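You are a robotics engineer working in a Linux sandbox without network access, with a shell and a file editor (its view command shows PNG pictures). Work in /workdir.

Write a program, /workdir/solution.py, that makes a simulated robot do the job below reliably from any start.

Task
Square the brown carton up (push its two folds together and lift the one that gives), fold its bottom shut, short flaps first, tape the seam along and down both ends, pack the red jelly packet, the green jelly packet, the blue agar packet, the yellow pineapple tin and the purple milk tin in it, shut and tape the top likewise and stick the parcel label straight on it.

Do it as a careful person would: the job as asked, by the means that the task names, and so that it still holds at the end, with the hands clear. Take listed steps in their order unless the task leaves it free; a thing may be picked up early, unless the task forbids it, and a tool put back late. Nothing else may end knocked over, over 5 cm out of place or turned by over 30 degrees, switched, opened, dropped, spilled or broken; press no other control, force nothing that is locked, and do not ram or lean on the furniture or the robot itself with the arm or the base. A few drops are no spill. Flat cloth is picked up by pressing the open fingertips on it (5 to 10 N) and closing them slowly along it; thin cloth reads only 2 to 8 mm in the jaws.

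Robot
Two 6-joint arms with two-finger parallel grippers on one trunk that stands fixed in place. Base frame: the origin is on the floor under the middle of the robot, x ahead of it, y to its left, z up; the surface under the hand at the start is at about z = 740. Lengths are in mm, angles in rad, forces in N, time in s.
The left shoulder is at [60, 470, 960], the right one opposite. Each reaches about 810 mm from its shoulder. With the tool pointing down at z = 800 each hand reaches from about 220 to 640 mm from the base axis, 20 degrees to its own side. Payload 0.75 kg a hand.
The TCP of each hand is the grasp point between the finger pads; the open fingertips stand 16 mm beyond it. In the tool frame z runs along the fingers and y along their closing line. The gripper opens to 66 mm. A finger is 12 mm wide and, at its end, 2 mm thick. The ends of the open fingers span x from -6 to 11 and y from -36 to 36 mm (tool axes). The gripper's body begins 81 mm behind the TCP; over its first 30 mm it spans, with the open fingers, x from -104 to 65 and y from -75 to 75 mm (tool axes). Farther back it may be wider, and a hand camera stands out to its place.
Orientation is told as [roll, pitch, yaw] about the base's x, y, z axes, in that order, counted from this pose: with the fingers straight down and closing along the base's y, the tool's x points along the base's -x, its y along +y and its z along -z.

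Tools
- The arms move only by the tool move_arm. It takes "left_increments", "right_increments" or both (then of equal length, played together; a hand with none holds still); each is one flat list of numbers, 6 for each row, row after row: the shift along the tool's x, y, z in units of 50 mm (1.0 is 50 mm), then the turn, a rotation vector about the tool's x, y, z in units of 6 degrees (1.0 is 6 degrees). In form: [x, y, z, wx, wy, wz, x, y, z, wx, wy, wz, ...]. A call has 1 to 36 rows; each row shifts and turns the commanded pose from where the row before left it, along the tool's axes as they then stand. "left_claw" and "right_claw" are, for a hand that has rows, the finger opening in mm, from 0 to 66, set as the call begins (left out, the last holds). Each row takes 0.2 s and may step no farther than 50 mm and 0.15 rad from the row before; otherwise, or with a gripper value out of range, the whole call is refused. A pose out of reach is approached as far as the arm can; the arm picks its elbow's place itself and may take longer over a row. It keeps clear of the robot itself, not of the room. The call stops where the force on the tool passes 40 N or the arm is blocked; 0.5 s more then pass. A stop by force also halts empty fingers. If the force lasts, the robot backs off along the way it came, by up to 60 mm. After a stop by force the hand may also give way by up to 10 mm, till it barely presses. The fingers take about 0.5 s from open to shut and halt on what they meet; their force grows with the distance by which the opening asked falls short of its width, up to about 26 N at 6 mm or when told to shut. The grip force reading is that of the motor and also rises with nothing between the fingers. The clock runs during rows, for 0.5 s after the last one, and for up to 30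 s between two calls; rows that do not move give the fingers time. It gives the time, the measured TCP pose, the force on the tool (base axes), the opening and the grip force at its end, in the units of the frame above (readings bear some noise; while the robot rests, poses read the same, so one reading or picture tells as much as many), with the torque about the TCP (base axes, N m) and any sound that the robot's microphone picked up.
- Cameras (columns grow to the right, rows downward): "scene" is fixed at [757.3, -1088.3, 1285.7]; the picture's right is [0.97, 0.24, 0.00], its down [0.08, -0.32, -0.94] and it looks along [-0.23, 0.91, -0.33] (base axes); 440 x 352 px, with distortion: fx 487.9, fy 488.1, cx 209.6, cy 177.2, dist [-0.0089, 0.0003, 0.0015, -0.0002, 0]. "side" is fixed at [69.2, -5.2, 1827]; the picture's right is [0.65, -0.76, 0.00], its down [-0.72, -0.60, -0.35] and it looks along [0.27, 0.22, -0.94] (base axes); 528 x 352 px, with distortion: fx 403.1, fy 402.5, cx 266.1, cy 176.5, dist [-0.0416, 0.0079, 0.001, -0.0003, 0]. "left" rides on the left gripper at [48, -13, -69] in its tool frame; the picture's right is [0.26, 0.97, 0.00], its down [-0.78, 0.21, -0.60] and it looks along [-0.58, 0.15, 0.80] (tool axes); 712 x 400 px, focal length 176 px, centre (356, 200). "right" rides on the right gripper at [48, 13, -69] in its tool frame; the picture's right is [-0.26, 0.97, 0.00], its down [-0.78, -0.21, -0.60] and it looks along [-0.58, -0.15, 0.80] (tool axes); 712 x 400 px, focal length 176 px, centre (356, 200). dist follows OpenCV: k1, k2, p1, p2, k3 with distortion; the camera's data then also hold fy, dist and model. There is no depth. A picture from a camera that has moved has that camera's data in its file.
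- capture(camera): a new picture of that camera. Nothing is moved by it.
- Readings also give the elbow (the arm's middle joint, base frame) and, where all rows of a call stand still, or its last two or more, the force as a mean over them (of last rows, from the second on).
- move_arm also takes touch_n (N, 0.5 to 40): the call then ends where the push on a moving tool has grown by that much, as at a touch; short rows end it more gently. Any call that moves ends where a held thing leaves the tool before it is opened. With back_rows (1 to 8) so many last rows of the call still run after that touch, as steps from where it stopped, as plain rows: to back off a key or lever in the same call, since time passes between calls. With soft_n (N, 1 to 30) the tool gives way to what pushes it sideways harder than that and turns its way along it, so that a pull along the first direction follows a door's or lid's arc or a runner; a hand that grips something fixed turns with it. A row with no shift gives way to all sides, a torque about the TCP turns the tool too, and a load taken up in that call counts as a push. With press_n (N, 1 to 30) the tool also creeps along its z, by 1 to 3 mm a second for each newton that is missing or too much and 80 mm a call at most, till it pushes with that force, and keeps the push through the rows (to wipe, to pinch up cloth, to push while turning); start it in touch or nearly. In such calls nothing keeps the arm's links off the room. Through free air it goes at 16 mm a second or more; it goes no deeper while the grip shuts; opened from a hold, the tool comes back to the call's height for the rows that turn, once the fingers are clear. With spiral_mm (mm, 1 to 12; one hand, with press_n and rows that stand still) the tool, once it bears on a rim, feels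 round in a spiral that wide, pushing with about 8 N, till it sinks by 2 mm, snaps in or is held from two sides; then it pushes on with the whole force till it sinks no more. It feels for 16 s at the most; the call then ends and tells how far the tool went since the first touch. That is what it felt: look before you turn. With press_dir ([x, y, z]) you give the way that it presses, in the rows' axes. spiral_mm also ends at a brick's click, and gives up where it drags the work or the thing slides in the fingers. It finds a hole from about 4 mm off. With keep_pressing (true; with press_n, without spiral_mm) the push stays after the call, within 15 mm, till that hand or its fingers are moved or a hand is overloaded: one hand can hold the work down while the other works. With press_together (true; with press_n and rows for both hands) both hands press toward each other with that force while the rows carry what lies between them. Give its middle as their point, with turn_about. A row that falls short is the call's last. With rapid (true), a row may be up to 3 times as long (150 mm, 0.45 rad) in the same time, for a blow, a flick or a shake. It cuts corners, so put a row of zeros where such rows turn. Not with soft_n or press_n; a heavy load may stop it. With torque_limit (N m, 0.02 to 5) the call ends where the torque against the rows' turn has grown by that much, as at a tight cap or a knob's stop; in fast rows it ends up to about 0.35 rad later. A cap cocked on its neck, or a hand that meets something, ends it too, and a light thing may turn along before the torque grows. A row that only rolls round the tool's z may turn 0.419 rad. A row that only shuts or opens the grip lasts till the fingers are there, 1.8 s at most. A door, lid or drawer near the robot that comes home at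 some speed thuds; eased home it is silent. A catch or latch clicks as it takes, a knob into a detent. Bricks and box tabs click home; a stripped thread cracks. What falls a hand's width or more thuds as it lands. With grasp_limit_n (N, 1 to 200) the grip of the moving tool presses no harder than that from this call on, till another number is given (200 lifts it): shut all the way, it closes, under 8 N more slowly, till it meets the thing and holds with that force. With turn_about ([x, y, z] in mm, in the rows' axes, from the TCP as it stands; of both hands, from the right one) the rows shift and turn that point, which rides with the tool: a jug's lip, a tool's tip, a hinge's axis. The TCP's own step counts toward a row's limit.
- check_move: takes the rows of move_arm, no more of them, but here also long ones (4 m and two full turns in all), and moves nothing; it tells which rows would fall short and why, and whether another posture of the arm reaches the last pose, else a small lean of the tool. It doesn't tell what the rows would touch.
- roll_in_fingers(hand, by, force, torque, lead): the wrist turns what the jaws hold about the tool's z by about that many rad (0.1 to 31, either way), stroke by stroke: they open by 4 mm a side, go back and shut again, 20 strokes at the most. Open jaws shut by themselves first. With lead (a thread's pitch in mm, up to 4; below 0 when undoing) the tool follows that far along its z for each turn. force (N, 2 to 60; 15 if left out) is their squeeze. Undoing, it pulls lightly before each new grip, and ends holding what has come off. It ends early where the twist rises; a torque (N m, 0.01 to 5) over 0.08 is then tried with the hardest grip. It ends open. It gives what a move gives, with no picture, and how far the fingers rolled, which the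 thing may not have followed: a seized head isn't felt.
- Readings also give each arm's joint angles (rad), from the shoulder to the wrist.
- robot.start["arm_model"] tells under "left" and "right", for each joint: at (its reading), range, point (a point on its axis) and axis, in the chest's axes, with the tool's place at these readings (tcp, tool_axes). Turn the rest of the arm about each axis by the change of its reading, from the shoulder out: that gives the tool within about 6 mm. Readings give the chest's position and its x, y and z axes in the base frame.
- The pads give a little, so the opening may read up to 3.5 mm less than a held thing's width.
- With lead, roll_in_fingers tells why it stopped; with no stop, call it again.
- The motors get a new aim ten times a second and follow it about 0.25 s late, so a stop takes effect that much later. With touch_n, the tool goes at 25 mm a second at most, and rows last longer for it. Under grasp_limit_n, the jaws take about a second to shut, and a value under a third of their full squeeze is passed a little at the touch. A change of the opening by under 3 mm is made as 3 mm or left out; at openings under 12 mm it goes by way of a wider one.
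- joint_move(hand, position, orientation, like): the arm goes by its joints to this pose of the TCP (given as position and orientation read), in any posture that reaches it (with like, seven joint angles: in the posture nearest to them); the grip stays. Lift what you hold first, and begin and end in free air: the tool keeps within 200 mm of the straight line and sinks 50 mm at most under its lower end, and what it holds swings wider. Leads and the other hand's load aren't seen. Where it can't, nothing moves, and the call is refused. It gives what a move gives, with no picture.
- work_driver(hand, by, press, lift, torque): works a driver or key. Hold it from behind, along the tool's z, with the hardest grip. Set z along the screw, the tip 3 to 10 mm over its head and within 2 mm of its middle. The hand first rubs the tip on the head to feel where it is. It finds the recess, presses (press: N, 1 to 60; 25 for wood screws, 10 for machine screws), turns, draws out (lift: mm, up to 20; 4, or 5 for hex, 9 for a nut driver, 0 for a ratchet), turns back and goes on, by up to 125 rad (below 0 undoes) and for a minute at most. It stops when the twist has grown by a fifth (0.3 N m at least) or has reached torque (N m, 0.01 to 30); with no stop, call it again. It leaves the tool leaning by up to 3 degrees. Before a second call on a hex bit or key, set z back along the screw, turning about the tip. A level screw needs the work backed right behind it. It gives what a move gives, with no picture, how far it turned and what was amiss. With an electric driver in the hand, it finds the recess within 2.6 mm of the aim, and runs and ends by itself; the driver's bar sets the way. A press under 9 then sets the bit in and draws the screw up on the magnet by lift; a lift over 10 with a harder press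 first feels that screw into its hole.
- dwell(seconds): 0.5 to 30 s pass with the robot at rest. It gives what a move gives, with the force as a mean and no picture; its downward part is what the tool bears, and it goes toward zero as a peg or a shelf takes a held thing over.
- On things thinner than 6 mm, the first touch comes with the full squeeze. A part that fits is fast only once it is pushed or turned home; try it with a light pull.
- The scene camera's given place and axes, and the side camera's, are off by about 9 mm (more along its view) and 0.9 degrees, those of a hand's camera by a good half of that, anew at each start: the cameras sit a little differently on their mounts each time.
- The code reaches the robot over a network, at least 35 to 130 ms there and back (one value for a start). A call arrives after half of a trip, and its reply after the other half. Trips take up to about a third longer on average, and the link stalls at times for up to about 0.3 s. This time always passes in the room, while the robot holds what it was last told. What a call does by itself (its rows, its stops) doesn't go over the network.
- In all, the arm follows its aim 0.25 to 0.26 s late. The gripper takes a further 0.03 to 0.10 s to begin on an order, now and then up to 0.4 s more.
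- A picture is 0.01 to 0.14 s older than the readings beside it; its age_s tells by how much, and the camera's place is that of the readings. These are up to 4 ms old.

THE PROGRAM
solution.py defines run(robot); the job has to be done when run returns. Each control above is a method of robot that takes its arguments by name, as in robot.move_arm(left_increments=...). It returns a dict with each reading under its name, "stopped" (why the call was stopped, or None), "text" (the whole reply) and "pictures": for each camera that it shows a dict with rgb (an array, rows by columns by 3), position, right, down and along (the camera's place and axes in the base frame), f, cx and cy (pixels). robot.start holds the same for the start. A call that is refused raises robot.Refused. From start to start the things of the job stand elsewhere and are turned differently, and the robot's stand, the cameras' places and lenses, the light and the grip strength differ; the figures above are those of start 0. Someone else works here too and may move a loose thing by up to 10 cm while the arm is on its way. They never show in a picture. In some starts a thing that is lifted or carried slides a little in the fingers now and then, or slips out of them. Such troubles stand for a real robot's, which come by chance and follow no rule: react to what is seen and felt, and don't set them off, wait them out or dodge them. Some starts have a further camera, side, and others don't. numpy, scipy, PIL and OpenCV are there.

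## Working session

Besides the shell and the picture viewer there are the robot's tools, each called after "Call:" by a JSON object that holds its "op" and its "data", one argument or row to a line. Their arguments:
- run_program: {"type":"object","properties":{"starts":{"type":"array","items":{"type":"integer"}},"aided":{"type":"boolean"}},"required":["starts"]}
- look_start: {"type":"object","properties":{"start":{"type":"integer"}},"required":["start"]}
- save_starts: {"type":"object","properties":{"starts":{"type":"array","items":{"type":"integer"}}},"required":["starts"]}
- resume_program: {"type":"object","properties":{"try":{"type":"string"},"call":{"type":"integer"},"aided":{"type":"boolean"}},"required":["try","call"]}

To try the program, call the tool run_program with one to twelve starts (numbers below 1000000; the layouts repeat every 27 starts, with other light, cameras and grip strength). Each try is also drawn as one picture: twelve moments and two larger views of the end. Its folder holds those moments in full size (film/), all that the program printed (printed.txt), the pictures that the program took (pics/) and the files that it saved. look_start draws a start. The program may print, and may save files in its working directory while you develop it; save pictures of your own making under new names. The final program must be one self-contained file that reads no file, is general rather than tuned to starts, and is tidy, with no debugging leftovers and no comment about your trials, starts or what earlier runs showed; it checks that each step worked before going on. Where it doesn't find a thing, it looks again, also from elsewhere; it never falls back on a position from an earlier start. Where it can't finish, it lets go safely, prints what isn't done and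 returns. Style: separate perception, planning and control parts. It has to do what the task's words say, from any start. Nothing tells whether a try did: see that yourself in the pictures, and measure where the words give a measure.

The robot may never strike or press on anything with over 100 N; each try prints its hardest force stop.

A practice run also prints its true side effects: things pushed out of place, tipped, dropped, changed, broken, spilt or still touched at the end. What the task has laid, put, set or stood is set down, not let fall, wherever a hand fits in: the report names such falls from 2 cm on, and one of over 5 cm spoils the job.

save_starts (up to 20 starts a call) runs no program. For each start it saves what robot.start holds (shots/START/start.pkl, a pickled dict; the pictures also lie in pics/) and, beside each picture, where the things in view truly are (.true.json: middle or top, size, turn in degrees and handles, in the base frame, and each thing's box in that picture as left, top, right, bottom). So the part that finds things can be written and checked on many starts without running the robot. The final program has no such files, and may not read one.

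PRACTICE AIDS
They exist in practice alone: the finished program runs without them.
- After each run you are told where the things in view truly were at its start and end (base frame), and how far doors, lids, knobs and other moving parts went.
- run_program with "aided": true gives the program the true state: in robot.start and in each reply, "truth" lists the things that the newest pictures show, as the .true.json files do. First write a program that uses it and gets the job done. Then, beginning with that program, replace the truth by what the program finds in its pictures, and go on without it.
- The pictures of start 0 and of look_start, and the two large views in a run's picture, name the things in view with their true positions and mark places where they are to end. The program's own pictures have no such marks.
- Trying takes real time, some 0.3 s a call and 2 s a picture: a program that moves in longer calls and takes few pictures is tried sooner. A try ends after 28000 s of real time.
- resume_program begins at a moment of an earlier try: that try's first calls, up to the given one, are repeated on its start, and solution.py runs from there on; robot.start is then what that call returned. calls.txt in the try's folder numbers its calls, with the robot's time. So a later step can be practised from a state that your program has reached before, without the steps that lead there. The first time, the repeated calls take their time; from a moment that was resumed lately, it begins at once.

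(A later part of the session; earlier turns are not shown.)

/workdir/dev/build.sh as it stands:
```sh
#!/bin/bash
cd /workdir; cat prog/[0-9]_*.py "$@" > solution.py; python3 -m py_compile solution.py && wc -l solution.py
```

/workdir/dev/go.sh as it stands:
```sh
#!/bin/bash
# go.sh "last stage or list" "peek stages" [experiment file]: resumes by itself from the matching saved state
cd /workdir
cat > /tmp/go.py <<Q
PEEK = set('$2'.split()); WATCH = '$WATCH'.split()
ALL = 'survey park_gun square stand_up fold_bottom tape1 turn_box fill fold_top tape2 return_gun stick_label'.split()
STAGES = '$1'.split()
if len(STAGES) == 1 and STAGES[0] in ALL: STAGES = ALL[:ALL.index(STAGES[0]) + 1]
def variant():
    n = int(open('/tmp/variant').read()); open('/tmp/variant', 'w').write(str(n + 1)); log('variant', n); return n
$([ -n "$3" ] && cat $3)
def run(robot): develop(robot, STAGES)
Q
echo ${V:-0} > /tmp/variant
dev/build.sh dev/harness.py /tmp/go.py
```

```bash
cd /workdir && cut -c1-220 runs/145_start1032/calls.txt | sed -n 60,152p; ls runs/145_start1032/pics | tr '\n' ' '
```

```text
60 114.5 s move_arm
61 114.6 s capture
62 114.7 s capture
63 118.9 s move_arm
64 120.5 s move_arm
65 122.7 s move_arm
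66 124.6 s move_arm
67 125.8 s move_arm
68 129.4 s move_arm
69 130.4 s move_arm
70 131.5 s move_arm
71 132.5 s move_arm
72 136.1 s move_arm
73 143.2 s move_arm
74 149.0 s move_arm
75 152.1 s move_arm
76 152.2 s capture
77 152.3 s capture
78 158.5 s move_arm
79 160.7 s move_arm
80 161.9 s move_arm
81 166.4 s move_arm
82 171.2 s move_arm
83 172.5 s move_arm
84 175.0 s move_arm
85 177.4 s move_arm
86 180.4 s move_arm
87 183.9 s move_arm
88 185.2 s move_arm
89 187.7 s move_arm
90 188.7 s move_arm
91 192.9 s move_arm
92 193.0 s capture
93 193.1 s capture
94 197.5 s move_arm
95 201.8 s move_arm
96 209.4 s move_arm
97 211.0 s move_arm
98 213.4 s move_arm
99 217.7 s move_arm
100 217.8 s capture
101 217.9 s capture
102 224.2 s move_arm
103 225.8 s move_arm
104 229.4 s move_arm
105 231.2 s move_arm
106 232.8 s move_arm
107 234.6 s joint_move
108 236.2 s move_arm
109 238.1 s joint_move
110 240.9 s move_arm
111 241.0 s capture
112 241.1 s capture
113 267.4 s move_arm
114 275.3 s move_arm
115 277.5 s move_arm
116 280.4 s move_arm
117 280.5 s capture
118 280.6 s capture
119 286.5 s move_arm
120 288.2 s move_arm
121 291.6 s move_arm
122 293.5 s move_arm
123 295.1 s move_arm
124 296.9 s joint_move
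125 298.6 s move_arm
126 300.3 s joint_move
127 303.1 s move_arm
128 303.3 s capture
129 303.4 s capture
130 330.3 s move_arm
131 338.2 s move_arm
132 341.2 s move_arm
133 344.0 s move_arm
134 344.1 s capture
135 344.2 s capture
136 350.2 s move_arm
137 351.9 s move_arm
138 355.4 s move_arm
139 357.6 s move_arm
140 359.2 s move_arm
141 361.1 s joint_move
142 362.6 s move_arm
143 364.4 s joint_move
144 367.2 s move_arm
145 367.3 s capture
146 367.5 s capture
147 392.0 s move_arm
148 393.6 s move_arm
149 395.0 s joint_move
150 396.6 s move_arm
151 397.9 s joint_move
000_left.json 000_left.png 000_right.json 000_right.png 000_scene.json 000_scene.png 000_side.json 000_side.png 004_left.json 004_left.png 005_right.json 005_right.png 008_left.json 008_left.png 009_right.json 009_right.png 011_left.json 011_left.png 012_right.json 012_right.png 015_left.json 015_left.png 016_right.json 016_right.png 018_left.json 018_left.png 019_right.json 019_right.png 022_left.json 022_left.png 023_right.json 023_right.png 025_left.json 025_left.png 026_right.json 026_right.png 029_left.json 029_left.png 030_right.json 030_right.png 032_left.json 032_left.png 033_right.json 033_right.png 036_left.json 036_left.png 037_right.json 037_right.png 040_left.json 040_left.png 041_right.json 041_right.png 045_right.json 045_right.png 062_right.json 062_right.png 066_left.json 066_left.png 067_right.json 067_right.png 075_left.json 075_left.png 076_right.json 076_right.png 095_left.json 095_left.png 096_right.json 096_right.png 115_left.json 115_left.png 116_right.json 116_right.png 124_left.json 124_left.png 125_right.json 125_right.png 137_left.json 137_left.png 138_right.json 138_right.png 144_left.json 144_left.png 145_right.json 145_right.png 157_left.json 157_left.png 158_right.json 158_right.png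 164_left.json 164_left.png 165_right.json 165_right.png 176_left.json 176_left.png 177_right.json 177_right.png 
```

View /workdir/runs/145_start1032/film.png

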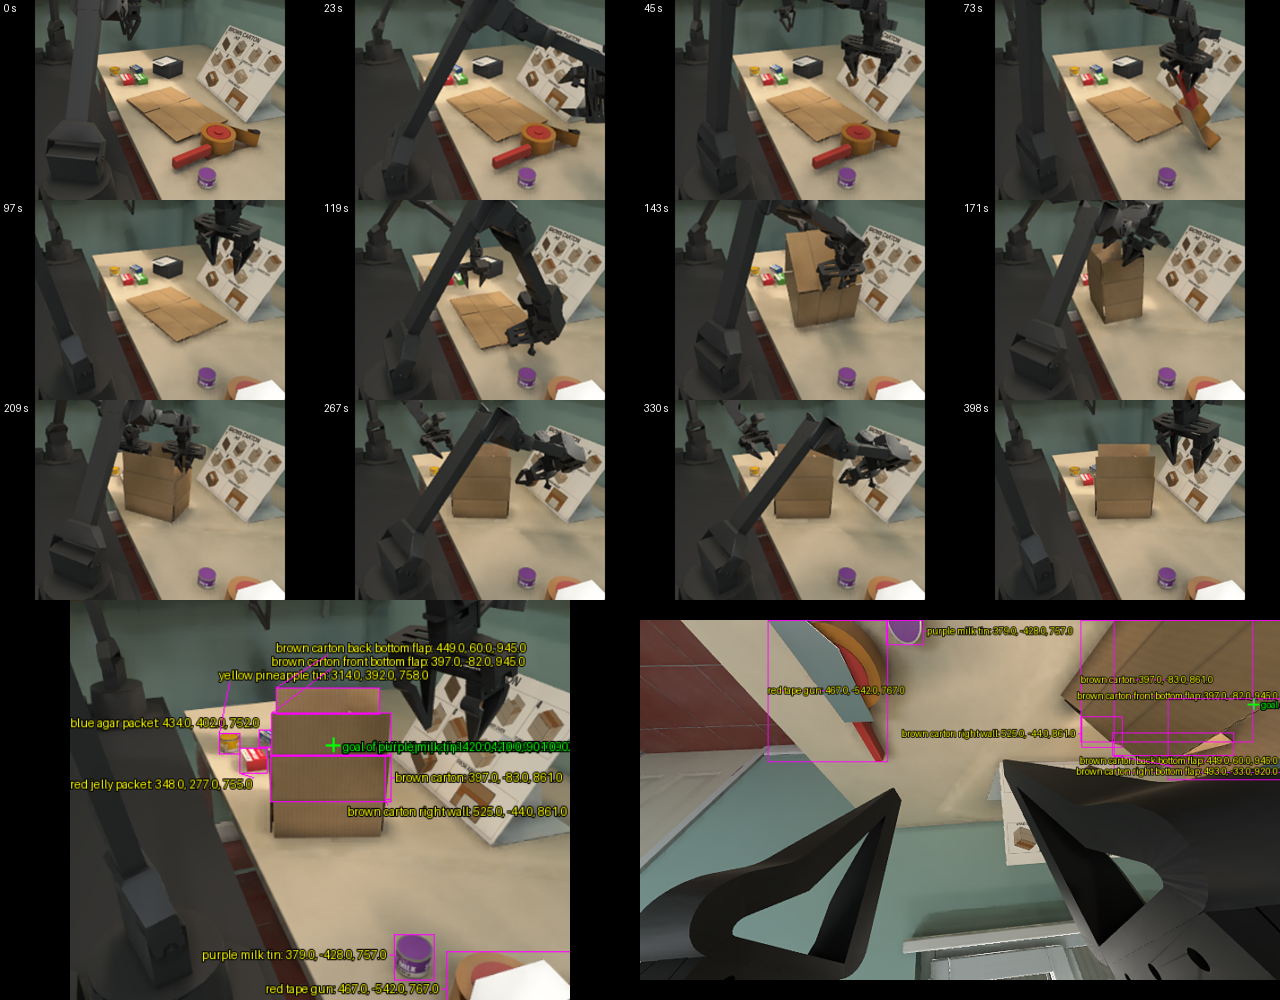

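```bash
cd /workdir && cat dev/harness.py && cat prog/3_control.py
```

```text
# ---------------------------------------------------------------- development harness
import os, pickle, glob, time, builtins
np.set_printoptions(precision=1, suppress=True, linewidth=220)
def log(*a):
    if os.getcwd().startswith('/workdir/runs'):
        with open('log.txt', 'a') as f: builtins.print(*a, file=f)
    else: builtins.print(*a)
class Spy:
    def __init__(s, robot, n=0):
        s.r = robot; s.start = robot.start; s.n = n; s.Refused = robot.Refused; s.last = robot.start
        s.truth = {t['name']: t for t in robot.start.get('truth', [])}; s.seen = dict(s.truth); s.tag = ''; s.pic = 0
    def __getattr__(s, name):
        def call(**k):
            r = getattr(s.r, name)(**k); s.n += 1
            if name == 'capture':
                s.seen = {t['name']: t for t in r.get('truth', [])}; s.truth.update(s.seen)
                c = k['camera']; p = r['pictures'][c]
                with open('views.pkl', 'ab') as f:
                    pickle.dump(dict(n=s.n, cam=c, tag=s.tag, seen=s.seen, reply={a: b for a, b in s.last.items() if a not in ('pictures', 'truth', 'text', 'arm_model')}, pic={a: b for a, b in p.items() if a != 'rgb'}), f)
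            else: s.last = r
            return r
        return call
_move = Arms.move
def _logged(s, ways, *a, **k):
    err = None
    try: _move(s, ways, *a, **k)
    except Stopped as e: err = e
    r = s.reply; out = []
    for h in ways:
        P = s.pose(h); w = ways[h][-1] if isinstance(ways[h], list) else ways[h]
        out.append(f"{h[0]} {np.round(P.p).astype(int)} e{np.round(P.p - w.p).astype(int)} F{np.round(r[h + '_force']).astype(int)} g{r[h + '_finger_gap']:.0f}/{r[h + '_finger_force']:.0f}")
    log(f"#{s.robot.n} {s.robot.tag}", ' | '.join(out).replace('[ ', '[').replace('  ', ' ').replace('  ', ' '), r.get('heard') or '', 'STOP ' + str(err)[:110] if err else '')
    if err: raise err
Arms.move = _logged
def fmt(x):
    if isinstance(x, Spot): return '(%.0f,%.0f,%.0f)' % astuple(x)
    if isinstance(x, Fit): return f'{np.round(x.values).astype(int)} m{x.match:.2f} n{x.count} s{x.spread[:3].max():.1f}'
    return str(x)
_bf = best_fit
def best_fit(views, build, guesses, spread, kind, *a, **k):
    f = _bf(views, build, guesses, spread, kind, *a, **k); log('   fit', kind, fmt(f)); return f
WATCH = None
def carton_truth(T):
    t = T.get('brown carton') or dict(centre='', yaw=0, tilt='')
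    g = lambda n: '%.0f' % T[n]['now'] if n in T else '?'
    return f"{t['centre']} y{t['yaw']:.0f} t{t['tilt']} sh {g('brown carton right wall')} " + ' '.join(e[0] + ':' + ','.join(g(f'brown carton {w} {e} flap') for w in ('front', 'right', 'back', 'left')) for e in ('bottom', 'top'))
def peek(R, cam='scene'):
    R.capture(camera=cam); T = R.seen
    log('      T', carton_truth(T) if 'gun' not in R.tag else '', *[f"{n}{t['centre']} y{t['yaw']} t{t['tilt']}" for n, t in T.items() if WATCH and any(w in n for w in WATCH) and 'centre' in t and 'yaw' in t])
PEEK = set()
_mv = Arms.move
def _peeking(s, *a, **k):
    try: _mv(s, *a, **k)
    finally:
        if s.robot.tag in PEEK: peek(s.robot)
Arms.move = _peeking
_lg = Job.let_go
def _let_go(s):
    import sys; log('   LETGO', repr(sys.exc_info()[1])[:100]); _lg(s)
Job.let_go = _let_go
def _watch(name):
    f = globals()[name]
    def g(*a, **k):
        r = f(*a, **k)
        if not r if name != 'shows_tape' else r: log('   CHECK', name, r)
        return r
    globals()[name] = g
for _n in 'shows_in_box seam_is_taped ends_are_taped shows_tape fit_to_tape'.split(): _watch(_n)
def has_slid(before, after):
    v = cv2.matchTemplate(after.rgb[72:193, 252:458], before.rgb[90:175, 270:440], cv2.TM_CCOEFF_NORMED).max(); log('   SLID', round(v, 2)); return v < 0.6
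def fingerprint(r): return np.r_[r['time'], r['left_position'], r['right_position']]
def develop(robot, stages, resume=None):
    R = Spy(robot); job = Job(R)
    if robot.start['time'] > 0:
        best = None
        for f in sorted(glob.glob('/workdir/runs/*/after_*.pkl'))[-400:]:
            st = pickle.load(open(f, 'rb'))
            if 'print' in st: d = np.abs(st['print'] - fingerprint(robot.start)).sum()
            else:
                try: d = 0.3 + abs(float(open(os.path.dirname(f) + '/calls.txt').readlines()[st['n'] - 1].split()[1]) - robot.start['time'])
                except Exception: continue
            if best is None or d < best[0]: best = (d, f, st)
        d, f, state = best; done = f.split('after_')[1][:-4]; log('RESUMED', f[14:], round(d, 2))
        if d > 2: print('NO MATCH', d); return
        if done in stages: stages = stages[stages.index(done) + 1:]
        R.n = state['n']; job.calibration.__dict__.update(state['cal'])
        for k, v in state['job'].items(): setattr(job, k, thaw(v))
        for h in HANDS:
            a = job.arms.arm[h]; a.command, q, push, a.drag, load = state['arm'][h]; a.goal = Row(q, push); a.load = Load(*load)
    for name in stages:
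        R.tag = name
        try: getattr(job, name.rstrip('12'))()
        except Trouble as e:
            log('TROUBLE', name, repr(e)); print('TROUBLE', name, repr(e)); peek(R); return job
        log('DONE', name, R.n, carton_truth(R.truth)); print(name, R.n, end='; ')
        pickle.dump(dict(n=R.n, print=fingerprint(R.last), cal=job.calibration.__dict__, job={k: freeze(v) for k, v in job.__dict__.items() if k not in ('arms', 'calibration', 'views', 'set_down')},
                         arm={h: (a.command, a.goal.q, a.goal.push, a.drag, astuple(a.load)) for h, a in job.arms.arm.items()}), open(f'after_{name}.pkl', 'wb'))
    return job
def freeze(v):
    if isinstance(v, Box): return ('Box', (freeze(v.spot), v.middle))
    if isinstance(v, (Spot, Good, Hold)): return (type(v).__name__, astuple(v))
    if isinstance(v, dict): return ('dict', [(freeze(a), freeze(b)) for a, b in v.items()])
    return ('raw', v)
def thaw(v):
    if v[0] == 'Box': return Box(thaw(v[1][0]), v[1][1])
    return v[1] if v[0] == 'raw' else {thaw(a): thaw(b) for a, b in v[1]} if v[0] == 'dict' else globals()[v[0]](*v[1])

# ======================================================================================
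# Control
# ======================================================================================

JOINT_STIFFNESS = vec(75, 270, 200, 75, 150, 11) * 1000
MAX_ROWS = 36


class Stopped(Mishap):
    """The robot refused a move or ended it early."""


@dataclass
class Load:
    """What a hand carries, and the point at which it pushes (tool axes)."""
    weight: float = 0.0
    middle: np.ndarray = field(default_factory=ZERO.copy)
    contact: np.ndarray = field(default_factory=ZERO.copy)


class Arm:
    """Turns true joint angles and wanted pushes into commands for one soft arm."""

    def __init__(self, hand, calibration):
        self.hand = hand
        self.calibration = calibration
        self.load = Load()
        self.command = self.goal = self.drag = None

    def true_joints(self, reply):
        return read_joints(reply, self.hand) + self.calibration.joints(self.hand)

    def reset(self, reply):
        """After a stop the arm is told to stay where it is."""
        self.goal, self.drag = Row(self.true_joints(reply), ZERO), np.zeros(6)
        self.command = self.command_for(self.goal)

    def lead(self, posture, q):
        """How far the command has to lie ahead to make up for sag and friction."""
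        upper, fore = np.sin(q[1] + ELBOW_OFFSET), np.sin(q[1] + q[2])
        along = posture.axes @ np.cross(Z, posture.R[:, 2])
        across = posture.axes @ np.cross(Z, posture.R[:, 0])
        sag = vec(0, -17.3 * upper - 8.9 * fore - 3.4 * along[1], -6.9 * fore - 4.9 * along[2],
                  -6.8 * along[3] + 3.4 * across[3], -4.2 * along[4] + 2 * across[4], 0)
        friction = vec(2, 6.5 + 13 * abs(upper), 7 + 2 * along[2], 3.5, 3.5, 3.5)
        return (sag + friction * self.drag) / 1000

    def command_for(self, row):
        posture = forward(self.hand, row.q)
        lift = self.load.weight * Z
        torque = (np.cross(posture.R @ self.load.contact, row.push)
                  + np.cross(posture.R @ self.load.middle, lift))
        give = posture.jacobian(posture.p).T @ np.r_[row.push + lift, torque] / JOINT_STIFFNESS
        q = row.q - self.calibration.joints(self.hand) + self.lead(posture, row.q) + give
        aimed = forward(self.hand, q)
        return aimed.p, aimed.R

    def advance(self, row):
        """The shift and turn, in the robot's units, that lead on to this row."""
        self.drag = np.clip(self.drag + (row.q - self.goal.q) / 0.004, -1, 1)
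        (p0, R0), (p1, R1) = self.command, self.command_for(row)
        shift, spin = R0.T @ (p1 - p0), rotvec(R0.T @ R1)
        shift *= min(1, 49.5 / max(np.linalg.norm(shift), 1e-9))
        spin *= min(1, 0.148 / max(np.linalg.norm(spin), 1e-9))
        self.command, self.goal = (p0 + R0 @ shift, R0 @ turn(spin)), row
        return [*(shift / 50), *(spin / (6 * DEG))]


class Arms:
    """Both arms: plays planned ways and tells how they went."""

    def __init__(self, robot, calibration):
        self.robot = robot
        self.reply = robot.start
        self.arm = {hand: Arm(hand, calibration) for hand in HANDS}
        self.reset()

    def reset(self):
        for arm in self.arm.values():
            arm.reset(self.reply)

    def call(self, control, **arguments):
        try:
            self.reply = control(**arguments)
            reason = self.reply['stopped'] or next((key for key in self.reply if 'out of reach' in key), None)
        except self.robot.Refused as refusal:
            reason = f'refused: {refusal}'
        if reason:
            self.reset()
            raise Stopped(reason)

    def pose(self, hand):
        return forward(hand, self.arm[hand].true_joints(self.reply))

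    def goal(self, hand):
        row = self.arm[hand].goal
        posture = forward(hand, row.q)
        return Way(posture.p, posture.R, row.push, wrist_up=row.q[4] < 0)

    def lag(self, hand):
        """From where the hand should be to where it is."""
        return self.pose(hand).p - self.goal(hand).p

    def gap(self, hand):
        return self.reply[hand + '_finger_gap']

    def grip(self, hand):
        return self.reply[hand + '_finger_force']

    def carry(self, hand, load=None):
        self.arm[hand].load = load or Load()

    def jump(self, hand, q):
        """A move by the joints, after which the commanded pose is known."""
        arm = self.arm[hand]
        arm.goal, arm.drag = Row(q, ZERO), np.zeros(6)
        p, R = arm.command = arm.command_for(arm.goal)
        like = np.insert(for_hand(hand, q), 2, 0.0)
        angles = Rotation.from_matrix(R @ DOWN).as_euler('xyz')
        self.call(self.robot.joint_move, hand=hand, position=p.tolist(), orientation=angles.tolist(),
                  like=like.tolist())

    def move(self, ways, step=25.0, spin=6.0, hold=0, claw=None, grip=None, touch=None):
        """Play ways ({hand: way or list}) together.

        claw is one opening or {hand: opening}; grip limits the squeeze; a push of touch stops the move.
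        """
        rows = plan_rows({hand: self.arm[hand].goal for hand in ways}, ways, step, spin)
        options = {name: force for name, force in (('grasp_limit_n', grip), ('touch_n', touch)) if force}
        if claw is not None:
            openings = claw if isinstance(claw, dict) else dict.fromkeys(ways, claw)
            options.update({hand + '_claw': float(gap) for hand, gap in openings.items()})
        rows += rows[-1:] * hold
        for first in range(0, len(rows), MAX_ROWS):
            for hand in ways:
                options[hand + '_increments'] = [float(x) for row in rows[first:first + MAX_ROWS]
                                                 for x in self.arm[hand].advance(row[hand])]
            self.call(self.robot.move_arm, **options)

    def travel(self, ways, height, claw=None):
        """Go to poses by way of a height over the table; a wrist that has to flip does so up there."""
        for hand, way in ways.items():
            if way.wrist_up != self.goal(hand).wrist_up:
                self.move({hand: highest(hand, self.goal(hand), height)})
                above = highest(hand, way, height)
                self.jump(hand, solve(hand, above.p, above.R, above.wrist_up))
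        self.move({hand: over_the_top(hand, self.goal(hand), way, height) for hand, way in ways.items()},
                  step=40, spin=8, hold=1, claw=claw)

    def rest(self, *hands):
        self.travel({hand: at_joints(hand, REST) for hand in hands}, 290)

    def stay(self, hands, rows, claw=None, grip=None):
        self.move({hand: self.goal(hand) for hand in hands}, hold=rows - 1, claw=claw, grip=grip)

    def shift(self, hand, by, **options):
        goal = self.goal(hand)
        self.move({hand: replace(goal, p=goal.p + by, push=ZERO)}, **options)

    def wait(self, seconds):
        self.call(self.robot.dwell, seconds=seconds)

    def view(self, hand):
        picture = self.robot.capture(camera=hand)['pictures'][hand]
        return View(hand, read_joints(self.reply, hand), self.gap(hand), picture, self.arm[hand].calibration)
```

```bash
cd /workdir && cat prog/0_base.py && sed -n 1,250p prog/2_plan.py
```

```text
"""Square up, fold, tape, pack and label a carton with two arms.

Lengths are in mm, forces in N, joint angles in rad and all other angles in degrees.
The file has five parts: geometry, perception, planning, control and the job.
"""
from contextlib import suppress
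from dataclasses import astuple, dataclass, field, replace
from functools import partial
from itertools import product
from typing import Callable

import cv2
import numpy as np
from scipy.ndimage import map_coordinates
from scipy.spatial.transform import Rotation

# ======================================================================================
# Geometry
# ======================================================================================

DEG = np.pi / 180
X, Y, Z = np.eye(3)
ZERO = np.zeros(3)
HANDS = ('left', 'right')
SIDES = (('left', 1), ('right', -1))
TABLE, TABLE_EDGE = 740.0, 270.0
DOWN = np.diag([-1.0, 1.0, -1.0])


class Trouble(Exception):
    """A step can't be carried out, or didn't work."""


class Mishap(Trouble):
    """An attempt went wrong in a way that another one may put right."""


class Unreachable(Mishap):
    """A planned move lies beyond an arm's reach."""


def vec(*values):
    return np.array(values, float)


def unit(v):
    return v / np.linalg.norm(v)


def turn(rotvec):
    return cv2.Rodrigues(np.asarray(rotvec, float))[0]


def about(axis, degrees):
    return turn(axis * degrees * DEG)


def rotvec(R):
    return Rotation.from_matrix(R).as_rotvec()


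def sin(degrees):
    return np.sin(degrees * DEG)


def cos(degrees):
    return np.cos(degrees * DEG)


def heading(v):
    return np.arctan2(v[1], v[0]) / DEG


def wrap(degrees, middle=0.0, period=360.0):
    """The equivalent angle that lies nearest to middle."""
    return middle + (degrees - middle + period / 2) % period - period / 2


def aim(azimuth, tilt, roll=0.0):
    """Tool axes: fingers tilted from straight down toward an azimuth, then rolled."""
    return about(Z, azimuth) @ about(Y, -tilt) @ DOWN @ about(Z, roll)


@dataclass(frozen=True)
class Spot:
    """Where a thing stands on the table: u runs along it, v across it."""
    x: float
    y: float
    yaw: float

    @property
    def U(self):
        return vec(cos(self.yaw), sin(self.yaw), 0)

    @property
    def V(self):
        return vec(-sin(self.yaw), cos(self.yaw), 0)

    def at(self, u=0.0, v=0.0, height=0.0):
        return vec(self.x, self.y, TABLE + height) + u * self.U + v * self.V

    def local(self, point):
        return about(Z, -self.yaw) @ (point - self.at())

    def shifted(self, u=0.0, v=0.0, yaw=0.0):
        return Spot(*self.at(u, v)[:2], self.yaw + yaw)

    def toward(self, other, share):
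        return Spot(self.x + (other.x - self.x) * share, self.y + (other.y - self.y) * share,
                    self.yaw + (other.yaw - self.yaw) * share)

    def distance(self, other):
        return np.hypot(self.x - other.x, self.y - other.y)

    def is_near(self, other, distance, angle):
        return self.distance(other) < distance and abs(self.yaw - other.yaw) < angle


SHOULDER = {'left': vec(60, 470, 960), 'right': vec(60, -470, 960)}
JOINT_LOW = vec(-3.054, -1.815, 0.42, -3.054, -1.832, -3.054)
JOINT_HIGH = vec(3.054, 1.2217, 3.106, 3.054, 2.199, 3.054)
MIRROR = vec(-1, 1, 1, -1, 1, -1)
UPPER_ARM, FOREARM, HAND_LENGTH, ELBOW_OFFSET = 305.9, 300.0, 199.8, 0.196
FLANGE = np.array([[0, 0, 1.0], [0, 1, 0], [-1, 0, 0]])
TIP, OPEN = 16.0, 66


@dataclass
class Posture:
    """An arm at given joint angles."""
    p: np.ndarray
    R: np.ndarray
    axes: np.ndarray
    pivots: np.ndarray

    def jacobian(self, point):
        """How a point on the tool shifts, and the tool turns, with each joint."""
        return np.vstack([np.cross(self.axes, point - self.pivots).T, self.axes.T])


def forward(hand, q):
    base = turn(Z * q[0])
    lean = q[1] + ELBOW_OFFSET
    shoulder = SHOULDER[hand]
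    elbow = shoulder + base @ vec(np.sin(lean), 0, np.cos(lean)) * UPPER_ARM
    forearm = base @ turn(Y * (q[1] + q[2] - np.pi / 2))
    wrist = elbow + FOREARM * forearm[:, 0]
    rolled = forearm @ turn(X * q[3])
    R = rolled @ turn(Y * q[4]) @ turn(X * q[5]) @ FLANGE
    axes = np.array([Z, base[:, 1], base[:, 1], forearm[:, 0], rolled[:, 1], R[:, 2]])
    pivots = np.array([shoulder, shoulder, elbow, wrist, wrist, wrist])
    return Posture(wrist + HAND_LENGTH * R[:, 2], R, axes, pivots)


def inverse(hand, p, R, wrist_up=False):
    """Joint angles for a tool pose, or None where it is out of reach."""
    d = p - HAND_LENGTH * R[:, 2] - SHOULDER[hand]
    c = (d @ d - UPPER_ARM ** 2 - FOREARM ** 2) / (2 * UPPER_ARM * FOREARM)
    if abs(c) > 1:
        return None
    bend = np.arccos(c)
    q0 = np.arctan2(d[1], d[0])
    q1 = (np.arctan2(np.hypot(d[0], d[1]), d[2]) - ELBOW_OFFSET
          - np.arctan2(FOREARM * np.sin(bend), UPPER_ARM + FOREARM * c))
    q2 = bend + ELBOW_OFFSET
    M = (turn(Z * q0) @ turn(Y * (q1 + q2 - np.pi / 2))).T @ R @ FLANGE.T
    s = -1 if wrist_up else 1
    q = vec(q0, q1, q2, np.arctan2(s * M[1, 0], -s * M[2, 0]),
            s * np.arccos(np.clip(M[0, 0], -1, 1)), np.arctan2(s * M[0, 1], s * M[0, 2]))
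    return q if np.all(q > JOINT_LOW + 0.02) and np.all(q < JOINT_HIGH - 0.02) else None


def for_hand(hand, q):
    """The left arm's joint angles are the right one's, mirrored."""
    return q * MIRROR if hand == 'left' else q


def read_joints(reply, hand):
    return for_hand(hand, np.delete(np.array(reply[hand + '_joint angles'], float), 2))

# ======================================================================================
# Planning
# ======================================================================================

# ---- From tool poses to rows of joint angles -------------------------------------------

@dataclass(frozen=True)
class Way:
    """A tool pose to go to, with the push to be exerted there (base axes)."""
    p: np.ndarray
    R: np.ndarray
    push: np.ndarray = field(default_factory=ZERO.copy)
    wrist_up: bool = False
    by_joints: bool = False


@dataclass(frozen=True)
class Row:
    q: np.ndarray
    push: np.ndarray

    def toward(self, other, share):
        return Row(self.q + (other.q - self.q) * share, self.push + (other.push - self.push) * share)


def solve(hand, p, R, wrist_up):
    q = inverse(hand, p, R, wrist_up)
    if q is None:
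        raise Unreachable(f'the {hand} hand cannot reach {np.round(p).tolist()}')
    return q


def leg(hand, start, way):
    """The row for each share of the leg from start to way: straight, or by the joints."""
    end = Row(solve(hand, way.p, way.R, way.wrist_up), way.push)
    if way.by_joints or way.wrist_up != (start.q[4] < 0):
        return lambda share: start.toward(end, share)
    first = forward(hand, start.q)
    spin = rotvec(first.R.T @ way.R)

    def row(share):
        p, R = first.p + (way.p - first.p) * share, first.R @ turn(spin * share)
        return replace(start.toward(end, share), q=solve(hand, p, R, way.wrist_up))
    return row


def pieces(hand, a, b, step, spin):
    """Into how many rows the stretch between two rows has to be cut."""
    pa, pb = forward(hand, a.q), forward(hand, b.q)
    return max(np.linalg.norm(pb.p - pa.p) / step, np.abs(b.q - a.q).max() / 0.2,
               np.linalg.norm(rotvec(pa.R.T @ pb.R)) / (spin * DEG), 1e-3)


def plan_rows(starts, ways, step, spin):
    """Cut the hands' ways into rows; the n-th ways of both hands are reached together."""
    ways = {hand: w if isinstance(w, list) else [w] for hand, w in ways.items()}
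    rows = [starts]
    for n in range(max(map(len, ways.values()))):
        legs = {hand: leg(hand, rows[-1][hand], w[min(n, len(w) - 1)]) for hand, w in ways.items()}
        count = int(np.ceil(max(pieces(hand, rows[-1][hand], legs[hand](1), step, spin)
                                for hand in ways)))
        for k in range(1, count + 1):
            last, new = rows[-1], {hand: legs[hand](k / count) for hand in ways}
            if any(np.abs(new[hand].q - last[hand].q).max() > 2.5 for hand in ways):
                raise Unreachable('a wrist would have to turn past its stop')
            cuts = int(np.ceil(max(pieces(hand, last[hand], new[hand], step, spin)
                                   for hand in ways) / 1.15))
            rows += [{hand: last[hand].toward(new[hand], c / cuts) for hand in ways}
                     for c in range(1, cuts + 1)]
    return rows[1:]


# ---- Ways that many steps share --------------------------------------------------------

def reaching(point, R, contact=(0, 0, TIP), push=ZERO, **options):
    """The way that brings a point of the tool (the fingertips, unless told) to a point."""
    return Way(point - R @ vec(*contact), R, push, **options)


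def raised(way, by):
    return replace(way, p=way.p + Z * by, push=ZERO)


def drawn_back(way, by):
    return replace(way, p=way.p - way.R[:, 2] * by, push=ZERO)


def both(steps):
    """A list of {hand: way} as {hand: list of ways}."""
    return {hand: [step[hand] for step in steps] for hand in steps[0]}


def firsts(ways):
    return {hand: series[0] for hand, series in ways.items()}


def within_reach(hand, way):
    q = inverse(hand, way.p, way.R, way.wrist_up)
    return q is not None and q[2] > 0.75


def passable(hand, ways):
    """Whether the arm can follow these ways, from the first one on."""
    try:
        plan_rows({hand: Row(solve(hand, ways[0].p, ways[0].R, False), ZERO)}, {hand: ways[1:]}, 10, 6)
    except Unreachable:
        return False
    return all(within_reach(hand, way) for way in ways)


def highest(hand, way, height):
    """The way raised to a height over the table, or as near to that as the arm reaches."""
    for rise in np.arange(TABLE + height - way.p[2], 0, -10):
        if within_reach(hand, raised(way, rise)):
            return raised(way, rise)
    return raised(way, 0)


def getting_clear(hand, way, height):
    """Back along the fingers, as far as the arm reaches, and then up."""
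    back = next((w for w in (drawn_back(way, by) for by in (50, 25)) if within_reach(hand, w)), raised(way, 0))
    return [back, highest(hand, back, height)]


def over_the_top(hand, start, end, height):
    """Up, across by the joints and down again."""
    return [highest(hand, start, height), replace(highest(hand, end, height), by_joints=True), end]


def at_joints(hand, q):
    """A way by the joints; q is given for the right arm and mirrored for the left."""
    posture = forward(hand, for_hand(hand, q))
    return Way(posture.p, posture.R, by_joints=True)


SURVEY = [vec(*q) for q in (
    (0.30, 0.05, 1.75, 0.00, 1.10, 0.10), (0.55, 0.11, 1.87, 0.18, 0.55, -0.43),
    (0.72, -0.09, 2.05, 0.79, 0.33, 0.36), (0.93, 0.12, 1.62, -0.14, 1.31, 1.07),
    (0.01, 0.64, 1.18, 1.06, 1.71, 1.90), (-0.14, 0.52, 1.46, 0.87, 1.63, -0.25),
    (-0.18, 0.58, 1.51, 0.98, 1.69, -1.77), (0.11, 0.52, 1.38, 0.47, 1.76, -2.81),
    (-0.01, -0.09, 2.47, 1.90, 0.55, -2.54), (0.76, 0.35, 1.36, -0.10, 1.14, -2.52),
    (0.35, 0.20, 1.55, 0.00, 1.20, -0.20))]

REST = vec(0.25, -0.15, 1.75, 0.0, 1.25, 0.0)
LOOKOUTS = [REST + vec(swing, lean, -0.9 * lean, 0, 0.42 - 1.45 * lean, 0)
            for swing, leans in ((0.4, (0, 0.2, 0.4)), (-0.1, (0.4, 0.2, 0))) for lean in leans]
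GLANCES = ((0, 0, 0), (70, 0, 50), (-70, 0, 50), (0, 80, 50), (0, -80, 50), (0, 0, 110))


def glance(point, R, ahead, number):
    """Looking at a point that lies ahead (tool axes); later glances come from other places."""
    return reaching(point, R, vec(*ahead) + GLANCES[number % len(GLANCES)])


# ---- The tape gun on the table ---------------------------------------------------------

GUN_WEIGHT, GUN_MIDDLE = 4.0, vec(56, 10, 37)
PAD, PAD_HEIGHT = vec(0, 0, 9), 24.0
END_GRIP, TAPE_GRIP = 90.0, 60.0
GUN_TILT = USUAL_HOLD.tilt


def gun_park(goods):
    """A place for the gun beyond whatever stands on the right."""
    return Spot(485, min(-430, min(spot.y for spot in goods) - 135), 0)


def gun_return(home):
    """The gun's own place, or a finger's width off it where the box has come to stand close by."""
    return replace(home, y=home.y - np.clip(home.y + 215, 0, 15))


def gun_held(spot, flipped, grip, rise=0.0, pitch=0.0, nearer=0.0, pad=PAD_HEIGHT):
    """The fingers on the handle, so far from the gun's middle, which is raised about its roller.

    pitch leans the fingers toward the roller; nearer draws the gun along toward the robot.
    """
    s, lever = -1 if flipped else 1, GUN_END + grip
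    u = s * (GUN_END - lever * cos(rise) + pad * sin(rise)) - nearer
    return reaching(spot.at(u, 0, lever * sin(rise) + pad * cos(rise)), aim(spot.yaw, s * pitch), PAD)


def to_handle(spot, flipped, grip, pitch=0.0):
    """Down well clear of the gun's side plate, then along the handle."""
    clear = gun_held(spot, flipped, max(grip, 74), pitch=pitch)
    return [raised(clear, 45), clear, gun_held(spot, flipped, grip, pitch=pitch)]


def for_the_wrist(spot):
    """The spot, turned by as little as it takes to keep the right wrist off its stops."""
    outward = heading(spot.at() - SHOULDER['right'])
    return replace(spot, yaw=outward + np.clip(wrap(spot.yaw - outward), -160, 160))


def gun_raising(spot, flipped, pitch):
    """The gun swings in the fingers till it nearly stands on its roller; a far one is drawn nearer."""
    roller_is_far = flipped != (cos(spot.yaw) > 0)
    nearer = cos(spot.yaw) * (max(0, spot.x - 400) if roller_is_far else max(-30, spot.x - 515))
    return [gun_held(spot, flipped, END_GRIP, 65 * k, pitch + (15 - pitch) * k, nearer * k)
            for k in (0.2, 0.4, 0.6, 0.8, 1)]


def gun_lifting(way):
    """Off the table, and round till the hand faces ahead."""
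    return [raised(way, 55), Way(way.p + 55 * Z, aim(0, 15), by_joints=True)]


def gun_picking(spot, flipped):
    """The ways to the handle, up and away, with the fingers as upright as the arm's reach allows."""
    def stages(pitch):
        raising = gun_raising(spot, flipped, pitch)
        return to_handle(spot, flipped, END_GRIP, pitch), raising, gun_lifting(raising[-1])
    options = [stages(pitch) for pitch in (0, -12, 12, -24, 24)]
    return next((option for option in options if passable('right', sum(option, []))), options[0])


def gun_laying(spot, flipped, slid=0.0):
    """The reverse of raising: the roller touches down first and is drawn to its place."""
    nearer = 25 if flipped else max(-25, spot.x - 415)
    return [gun_held(spot, flipped, END_GRIP + slid, rise, 35 * rise / 65, nearer * share, 2 * GUN_AXIS - PAD_HEIGHT)
            for rise, share in ((65, 1), (55, 0.95), (42, 0.9), (28, 0.85), (14, 0.7), (5, 0), (-0.4, 0))]


def gun_taking(spot, slid=0.0):
    """The flipped gun swings to its working angle, and from there on turns with the hand."""
    return [gun_held(spot, True, TAPE_GRIP + slid, rise, min(0, 90 - GUN_TILT - rise), -rise / 4)
            for rise in (0, 12, 25, 37, 45, 65)]


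def gun_tipping(R, p, room):
    """Onto the handle of a gun that stands on its roll, over toward a place with room, and off it again."""
    handle, foot = p - 70 * R[:, 0], p + R @ vec(*HUB, 0) - ROLL_RADIUS * Z
    sides = sorted((R[:, 2], -R[:, 2]), key=lambda side: side @ (foot - room.at()))
    for tilt, side, quarter in product((0, 25, -25), sides, (90, -90)):
        pivot, hand = foot + 25 * side, aim(heading(side) + quarter, tilt)
        leans = (about(np.cross(Z, side), angle) for angle in (0, 13, 26, 39, 52))
        ways = [reaching(pivot + lean @ (handle - pivot), lean @ hand, PAD) for lean in leans]
        ways = [drawn_back(ways[0], 70), *ways, drawn_back(ways[-1], 50)]
        if passable('right', ways):
            return ways
    raise Unreachable('the tape gun stands out of reach')


def gun_upright(spot):
    return reaching(spot.at(-90, 0, 270), aim(spot.yaw, GUN_TILT), PAD)


# ---- Squaring the carton and standing it up --------------------------------------------
```

```bash
cd /workdir && sed -n 250,520p prog/2_plan.py
```

```text
CORNER, FLANK, FINGER_WIDTH = vec(-6, 0, TIP), vec(-6, 0, TIP - 12), 12.0
POKES = ((17, 46), (24, 40), (12, 50))
STOOD_UP, WORK = Spot(393, 0, -90), Spot(405, 0, -48)


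def free_stretch(goods):
    """The y of the nearest goods on the right and on the left of the carton."""
    ys = [spot.y for spot in goods]
    return max([-500] + [y for y in ys if y < -100]), min([400] + [y for y in ys if y > 0])


def squaring_place(goods):
    """Where both arms reach the flat carton's folds and both hands clear the goods."""
    right, left = free_stretch(goods)
    return Spot(430, np.clip((right + 410 + left - 266) / 2, -70, 120), -90)


def tube_place(goods, label):
    return Spot(465, np.clip(min(free_stretch(goods)[1] - 280, label.y - 350), -95, 0), -90)


def pressing_flat(spot, height, push=ZERO):
    """The fingertips on top of the flat carton."""
    return {hand: reaching(spot.at(u, -35, height), aim(spot.yaw + 90 - s * 90, 24), push=push)
            for (hand, s), u in zip(SIDES, (-50, 190))}


def dragging(start, end):
    steps = []
    for share in (0.02, 0.25, 0.5, 0.75, 1):
        now, ahead = (pressing_flat(start.toward(end, k), 10) for k in (share, share + 0.01))
        steps.append({hand: replace(way, push=1.5 * unit(ahead[hand].p - way.p) - 4 * Z) for hand, way in now.items()})
    return both(steps)


def squeezing(a, b, tilts, squeeze, apart=0.0, down=(0, 0), contacts=(CORNER, CORNER)):
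    """The left fingertips at a and the right ones at b, pushing toward each other."""
    line = unit(b - a)
    return {hand: reaching(point - s * apart * unit(line * (1, 1, 0)), aim(heading(s * line), tilt), contact,
                           s * squeeze * line - weight * Z)
            for (hand, s), point, tilt, weight, contact in zip(SIDES, (a, b), tilts, down, contacts)}


def flat_folds(spot, poke, squeeze, lifted=0.0, apart=0.0, down=0.0):
    """The flat carton between the hands; it gives most easily when poked between its layers.

    poke holds the tilts that bring the fingers' corners to that height as they stand on the table.
    """
    left, right = (FINGER_WIDTH * sin(tilt) for tilt in poke)
    a = spot.at(-LENGTH / 2, 0, left + 5 * lifted)
    b = spot.at(LENGTH / 2 + WIDTH - 10 * lifted ** 2, 0, right + 85 * lifted)
    return squeezing(a, b, (poke[0] + 12 * lifted, poke[1] - 14 * lifted), squeeze, apart, (down, down))


def open_folds(spot, shear, tipped, squeeze, apart=0.0, down=0.0):
    """The opened carton between the hands, tipped up about its lower right crease."""
    crease, rise = spot.at(LENGTH / 2, 0, BOARD + min(3, tipped)), shear - tipped
    tilts = max(17 + min(18, tipped), rise - 40), 8 + 0.4 * tipped
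    skin = BOARD * sin(rise) * spot.U
    a = crease + LENGTH * (Z * sin(tipped) - spot.U * cos(tipped)) - skin
    b = crease + WIDTH * (Z * sin(rise) + spot.U * cos(rise)) + skin
    a[2] = max(a[2], TABLE + FINGER_WIDTH * sin(tilts[0]))
    b += spot.U * (TIP - FLANK[2]) * max(0, sin(tilts[1] + rise - 90))
    return squeezing(a, b, tilts, squeeze, apart, (down, 0), (CORNER, FLANK))


def pushing_open(spot, shear):
    """The right fold is pushed up along its arc, as far as the left hand leaves room."""
    return both([open_folds(spot, angle, 0, 3, down=1) for angle in np.linspace(shear, max(shear, 66), 4)])


def overbending(start, end, shear):
    """Card springs back, so it is bent as far past square as it goes."""
    states = ((max(78, shear + 8), 10, 5), (max(94, shear + 16), 28, 5), (115, 42, 5), (135, 50, 6), (135, 50, 13))
    return both([open_folds(start.toward(end, min(1, n / 3)), *state) for n, state in enumerate(states)])


def letting_out(spot):
    states = ((125, 40, 4), (108, 25, 3), (95, 14, 2), (85, 6, 1), (80, 6, 0, 20))
    return both([open_folds(spot, *state) for state in states])


def pinch(spot, middle, tumble=90.0, tilt=24.0, beyond=0.0):
    """Both hands on the short flaps, or so far beyond; at tumble 0 these point at the robot, at 90 up."""
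    up = about(spot.U, -tumble) @ -spot.V
    return {hand: Way(spot.at(-s * (LENGTH + BOARD) / 2, 0, middle) + (SHORT_HINGE + 60 + beyond) * up,
                      aim(spot.yaw + 90, tilt)) for hand, s in SIDES}


def to_lying_flaps(tube):
    """From the robot's side onto the short flaps of the lying carton."""
    high, near, there = (pinch(spot, HALF_WIDTH, 0, tilt) for spot, tilt in
                         ((tube.shifted(v=-50), 30), (tube, 55), (tube, 65)))
    return [{hand: raised(drawn_back(high[hand], 15), 140) for hand in HANDS},
            {hand: drawn_back(near[hand], 45) for hand in HANDS},
            {hand: drawn_back(there[hand], 25) for hand in HANDS}, there]


def tumbling(start, end):
    return both([pinch(start.toward(end, a / 90), STANDING * sin(a) + HALF_WIDTH * cos(a) + 14 - a / 15, a, 65 - a)
                 for a in range(0, 91, 10)])


def carrying(start, end, middle):
    return both([pinch(start.toward(end, share), middle + 10) for share in (0, 0.25, 0.5, 0.75, 1)])


def in_corners(spot, height, inset, spread=0.0):
    """Closed fingers inside two opposite corners of the open box, pushing outward."""
    return {hand: reaching(spot.at(-s * (LENGTH / 2 - inset - 3), s * (WIDTH / 2 - inset), height),
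                           aim(spot.yaw + 48 - s * 45, 14, -s * 45), push=s * spread * unit(spot.V - spot.U))
            for hand, s in SIDES}


def sliding(start, end):
    return both([in_corners(start, 62, 32)] + [in_corners(start.toward(end, k / 4), 62, 13, 4) for k in range(5)]
                + [in_corners(end, 62, 30), in_corners(end, 130, 32)])


def box_glance(spot, top, number=0, afar=False):
    """Both cameras on the box, each from its own side; from afar they leave room to work at it."""
    azimuth, tilt, distance = (84, 42, 330) if afar else (72, 32, 200)
    return {hand: glance(spot.at(height=top - 40), aim(-s * azimuth, tilt), (-20, 0, distance), number)
            for hand, s in SIDES}


# ---- Flaps -----------------------------------------------------------------------------

@dataclass(frozen=True)
class Box:
    """The opened carton: the left hand has the short flap at -u and the long flap at +v."""
    spot: Spot
    middle: float

    @property
    def top(self):
        return self.middle + LONG_HINGE + BOARD / 2

    def tips(self, u, v, over, azimuth, tilt, down=0.0):
        """The fingertips so far over the shut box's top."""
        return reaching(self.spot.at(u, v, self.top + over), aim(azimuth, tilt), push=-down * Z)

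    def on_flap(self, hand, long, angle, radius, R, force=0.0, face=1):
        """The fingertips on a flap's outer (1) or inner (-1) face."""
        s = dict(SIDES)[hand]
        out, side, hinge = (s * self.spot.V, WIDTH, LONG_HINGE) if long else (-s * self.spot.U, LENGTH, SHORT_HINGE)
        normal = face * (out * cos(angle) + Z * sin(angle))
        point = (self.spot.at(height=self.middle + hinge - 1) + out * (side + BOARD) / 2
                 + radius * (Z * cos(angle) - out * sin(angle)) + 6.5 * normal)
        return reaching(point, R, push=-force * normal)

    def straddling(self, states):
        """Both hands, closing along the box; a state is u, v, height over the top, tilt and push inward."""
        return both([{hand: replace(self.tips(-s * u, v, over, self.spot.yaw + 90, tilt), push=s * force * self.spot.U)
                      for hand, s in SIDES} for u, v, over, tilt, force in states])


OVER_SHORT_FLAP = ((156, 10, 87, 25, 0),)
SHORT_FLAP_IN = ((156, 22, 42, 18, 0), (135, 22, 39, 18, 3), (108, 22, 34, 18, 5.5), (98, 22, 24, 18, 5.5),
                 (100, 22, 7, 18, 3), (101, 22, -30, 18, 0), (103, 22, -30, 18, 0))
OFF_SHORT_FLAP = ((99, 22, 22, 18, 0), (120, 10, 92, 25, 0))


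def folding_long(box, hand, start):
    """Closed fingers push a long flap from outside until it lies flat."""
    R = aim(-dict(SIDES)[hand] * 90, 45)
    return [box.on_flap(hand, True, angle, 56, R, np.interp(angle, (-60, 0, 12, 88), (0, 1.5, 3, 6)))
            for angle in range(start, 91, 15)]


def outside_long(box, hand, v, over):
    """Over a long flap's edge and down on its outer side."""
    s = dict(SIDES)[hand]
    return [box.tips(-s * 20, s * v, 100, -s * 90, 45), box.tips(0, s * v, over, -s * 90, 45)]


def off_long(box, hand):
    s = dict(SIDES)[hand]
    return [box.tips(0, s * 30, 42, -s * 90, 45), box.tips(-s * 30, s * 60, 95, -s * 90, 45)]


def splaying(box, long, start):
    """From inside, the flaps are bent outward to make room for the hands."""
    def axes(hand):
        return aim(-60 if hand == 'left' else 70, 35) if long else aim(box.spot.yaw + 90, 22)
    steps = [{hand: box.on_flap(hand, long, angle, 55, axes(hand), 2 * (angle <= 0), -1) for hand in HANDS}
             for angle in (start, 0, -20, -40, -60, -80)]
    return both([{hand: raised(way, 45) for hand, way in steps[0].items()}] + steps
                + [{hand: raised(way, 85) for hand, way in steps[-2].items()}])


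def on_short(box, hand, angle, radius):
    force = np.interp(angle, (-60, 0, 90), (0, 1.5, 2))
    return box.on_flap(hand, False, angle, radius, aim(-dict(SIDES)[hand] * 90, 50), force)


def folding_short(box):
    """The splayed short flaps of the full box are pushed in with closed fingers."""
    outside = [{hand: box.tips(-s * 192, 0, over, -s * 90, 50) for hand, s in SIDES} for over in (115, 14)]
    return both(outside + [{hand: on_short(box, hand, angle, min(62, 63 - angle / 6)) for hand in HANDS}
                           for angle in (-65, -45, -30, -15, 0, 20, 40, 60, 80, 100, 114)])


def off_short(box):
    """The left hand eases its short flap; the right one leaves its own."""
    return {'left': on_short(box, 'left', 97, 40),
            'right': [box.tips(66, 0, 6, 90, 50), box.tips(80, 0, 66, 90, 50)]}


def bridging(box):
    """The right hand's open fingers come down on both short flaps."""
    return [box.tips(u, -35, over, box.spot.yaw + 90, 25)
            for u, over in ((30, 66), (22, 31), (16, 11), (6, -2), (4, -20))]


def to_far_long(box):
    return [box.tips(-75, 0, 16, -90, 50), box.tips(-110, 0, 96, -90, 50), *outside_long(box, 'left', 165, 20)]


def holding_far_long(box):
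    """The left hand, keeping to its own side, folds the far long flap half way; then down, and holds it."""
    ways = folding_long(replace(box, spot=box.spot.shifted(u=-33)), 'left', -60)
    return ways[:8], ways[8:] + [replace(ways[-1], push=-14 * Z)]


def off_bridge(box):
    """The right hand leans away from the left one as it rises."""
    return [box.tips(0, -44, 14, box.spot.yaw + 90, 34), box.tips(8, -95, 70, box.spot.yaw + 100, 40),
            outside_long(box, 'right', 165, 20)[0]]


# ---- Taping ----------------------------------------------------------------------------

# The roller's way: u, v, height over the top, the gun's lean, push along u, push down.
OVER_FIRST_EDGE = ((-122, 0, -4, 5, 2, 0), (-122, 0, 28, 8, 1, 0), (-90, 0, 28, 8, 0.5, 0))
ONTO_SEAM = ((-90, 0, 12, 8, 0.5, 14),)
SEAM_START = ((-70, 0, 12, 8, 2.5, 13),)
ALONG_SEAM = ((0, 0, 12, 15, 2.5, 13), (96, 0, 12, 45, 2.5, 9))
DOWN_SECOND_END = ((100, 0, 13, 58, 3, 0), (138, 0, 13, 62, 3, 0), (138, 0, -11, 66, 1, 2), (121, 0, -13, 68, -8, 1),
                   (121, 0, -58, 68, -8, 2))
CUTTING = ((121, 0, -56, 34, -5, 0),)
OFF_SECOND_END = ((160, 0, -56, 40, 0, 0), (190, -100, 41, 20, 0, 0))


def to_first_end(box):
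    places = ((-150, -140, 160 - box.top), (-150, -60, max(-57, 75 - box.top)), (-140, 0, -57))
    return [(*place, 0, 0, 0) for place in places]


def on_first_end(grip, number):
    """Onto the wall and up it. Too light a push lays no tape, and too hard a one pries weak fingers open."""
    push = np.interp(grip, (22, 30), (9, 10.5)) + (0, -0.8, 1)[number % 3]
    return ((-123, 0, -57, 0, 0, 0), (-121, -4, -57, -3, push, 0)), ((-121, -4, -6, 0, push, 0),)


def swing_after(given):
    """The farther the fingers have given to a push, the more the gun has swung in them."""
    return np.clip(0.17 * given, 0, 5)


def rolling(box, hold, states):
    spot = box.spot
    return [reaching(spot.at(u, v, box.top + over), about(spot.V, lean) @ aim(spot.yaw + 90, hold.tilt), hold.roller,
                     along * spot.U - down * Z) for u, v, over, lean, along, down in states]


def landing(box):
    """The left hand's open fingers press both long flaps down, then lean out of the gun's way."""
    yaw = box.spot.yaw
    return [box.tips(30, 0, over, yaw + swivel, tilt, down) for over, swivel, tilt, down in (
```

```bash
cd /workdir && dev/go.sh fold_bottom "fold_bottom" && echo ok
```

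```text
2700 solution.py
ok
```

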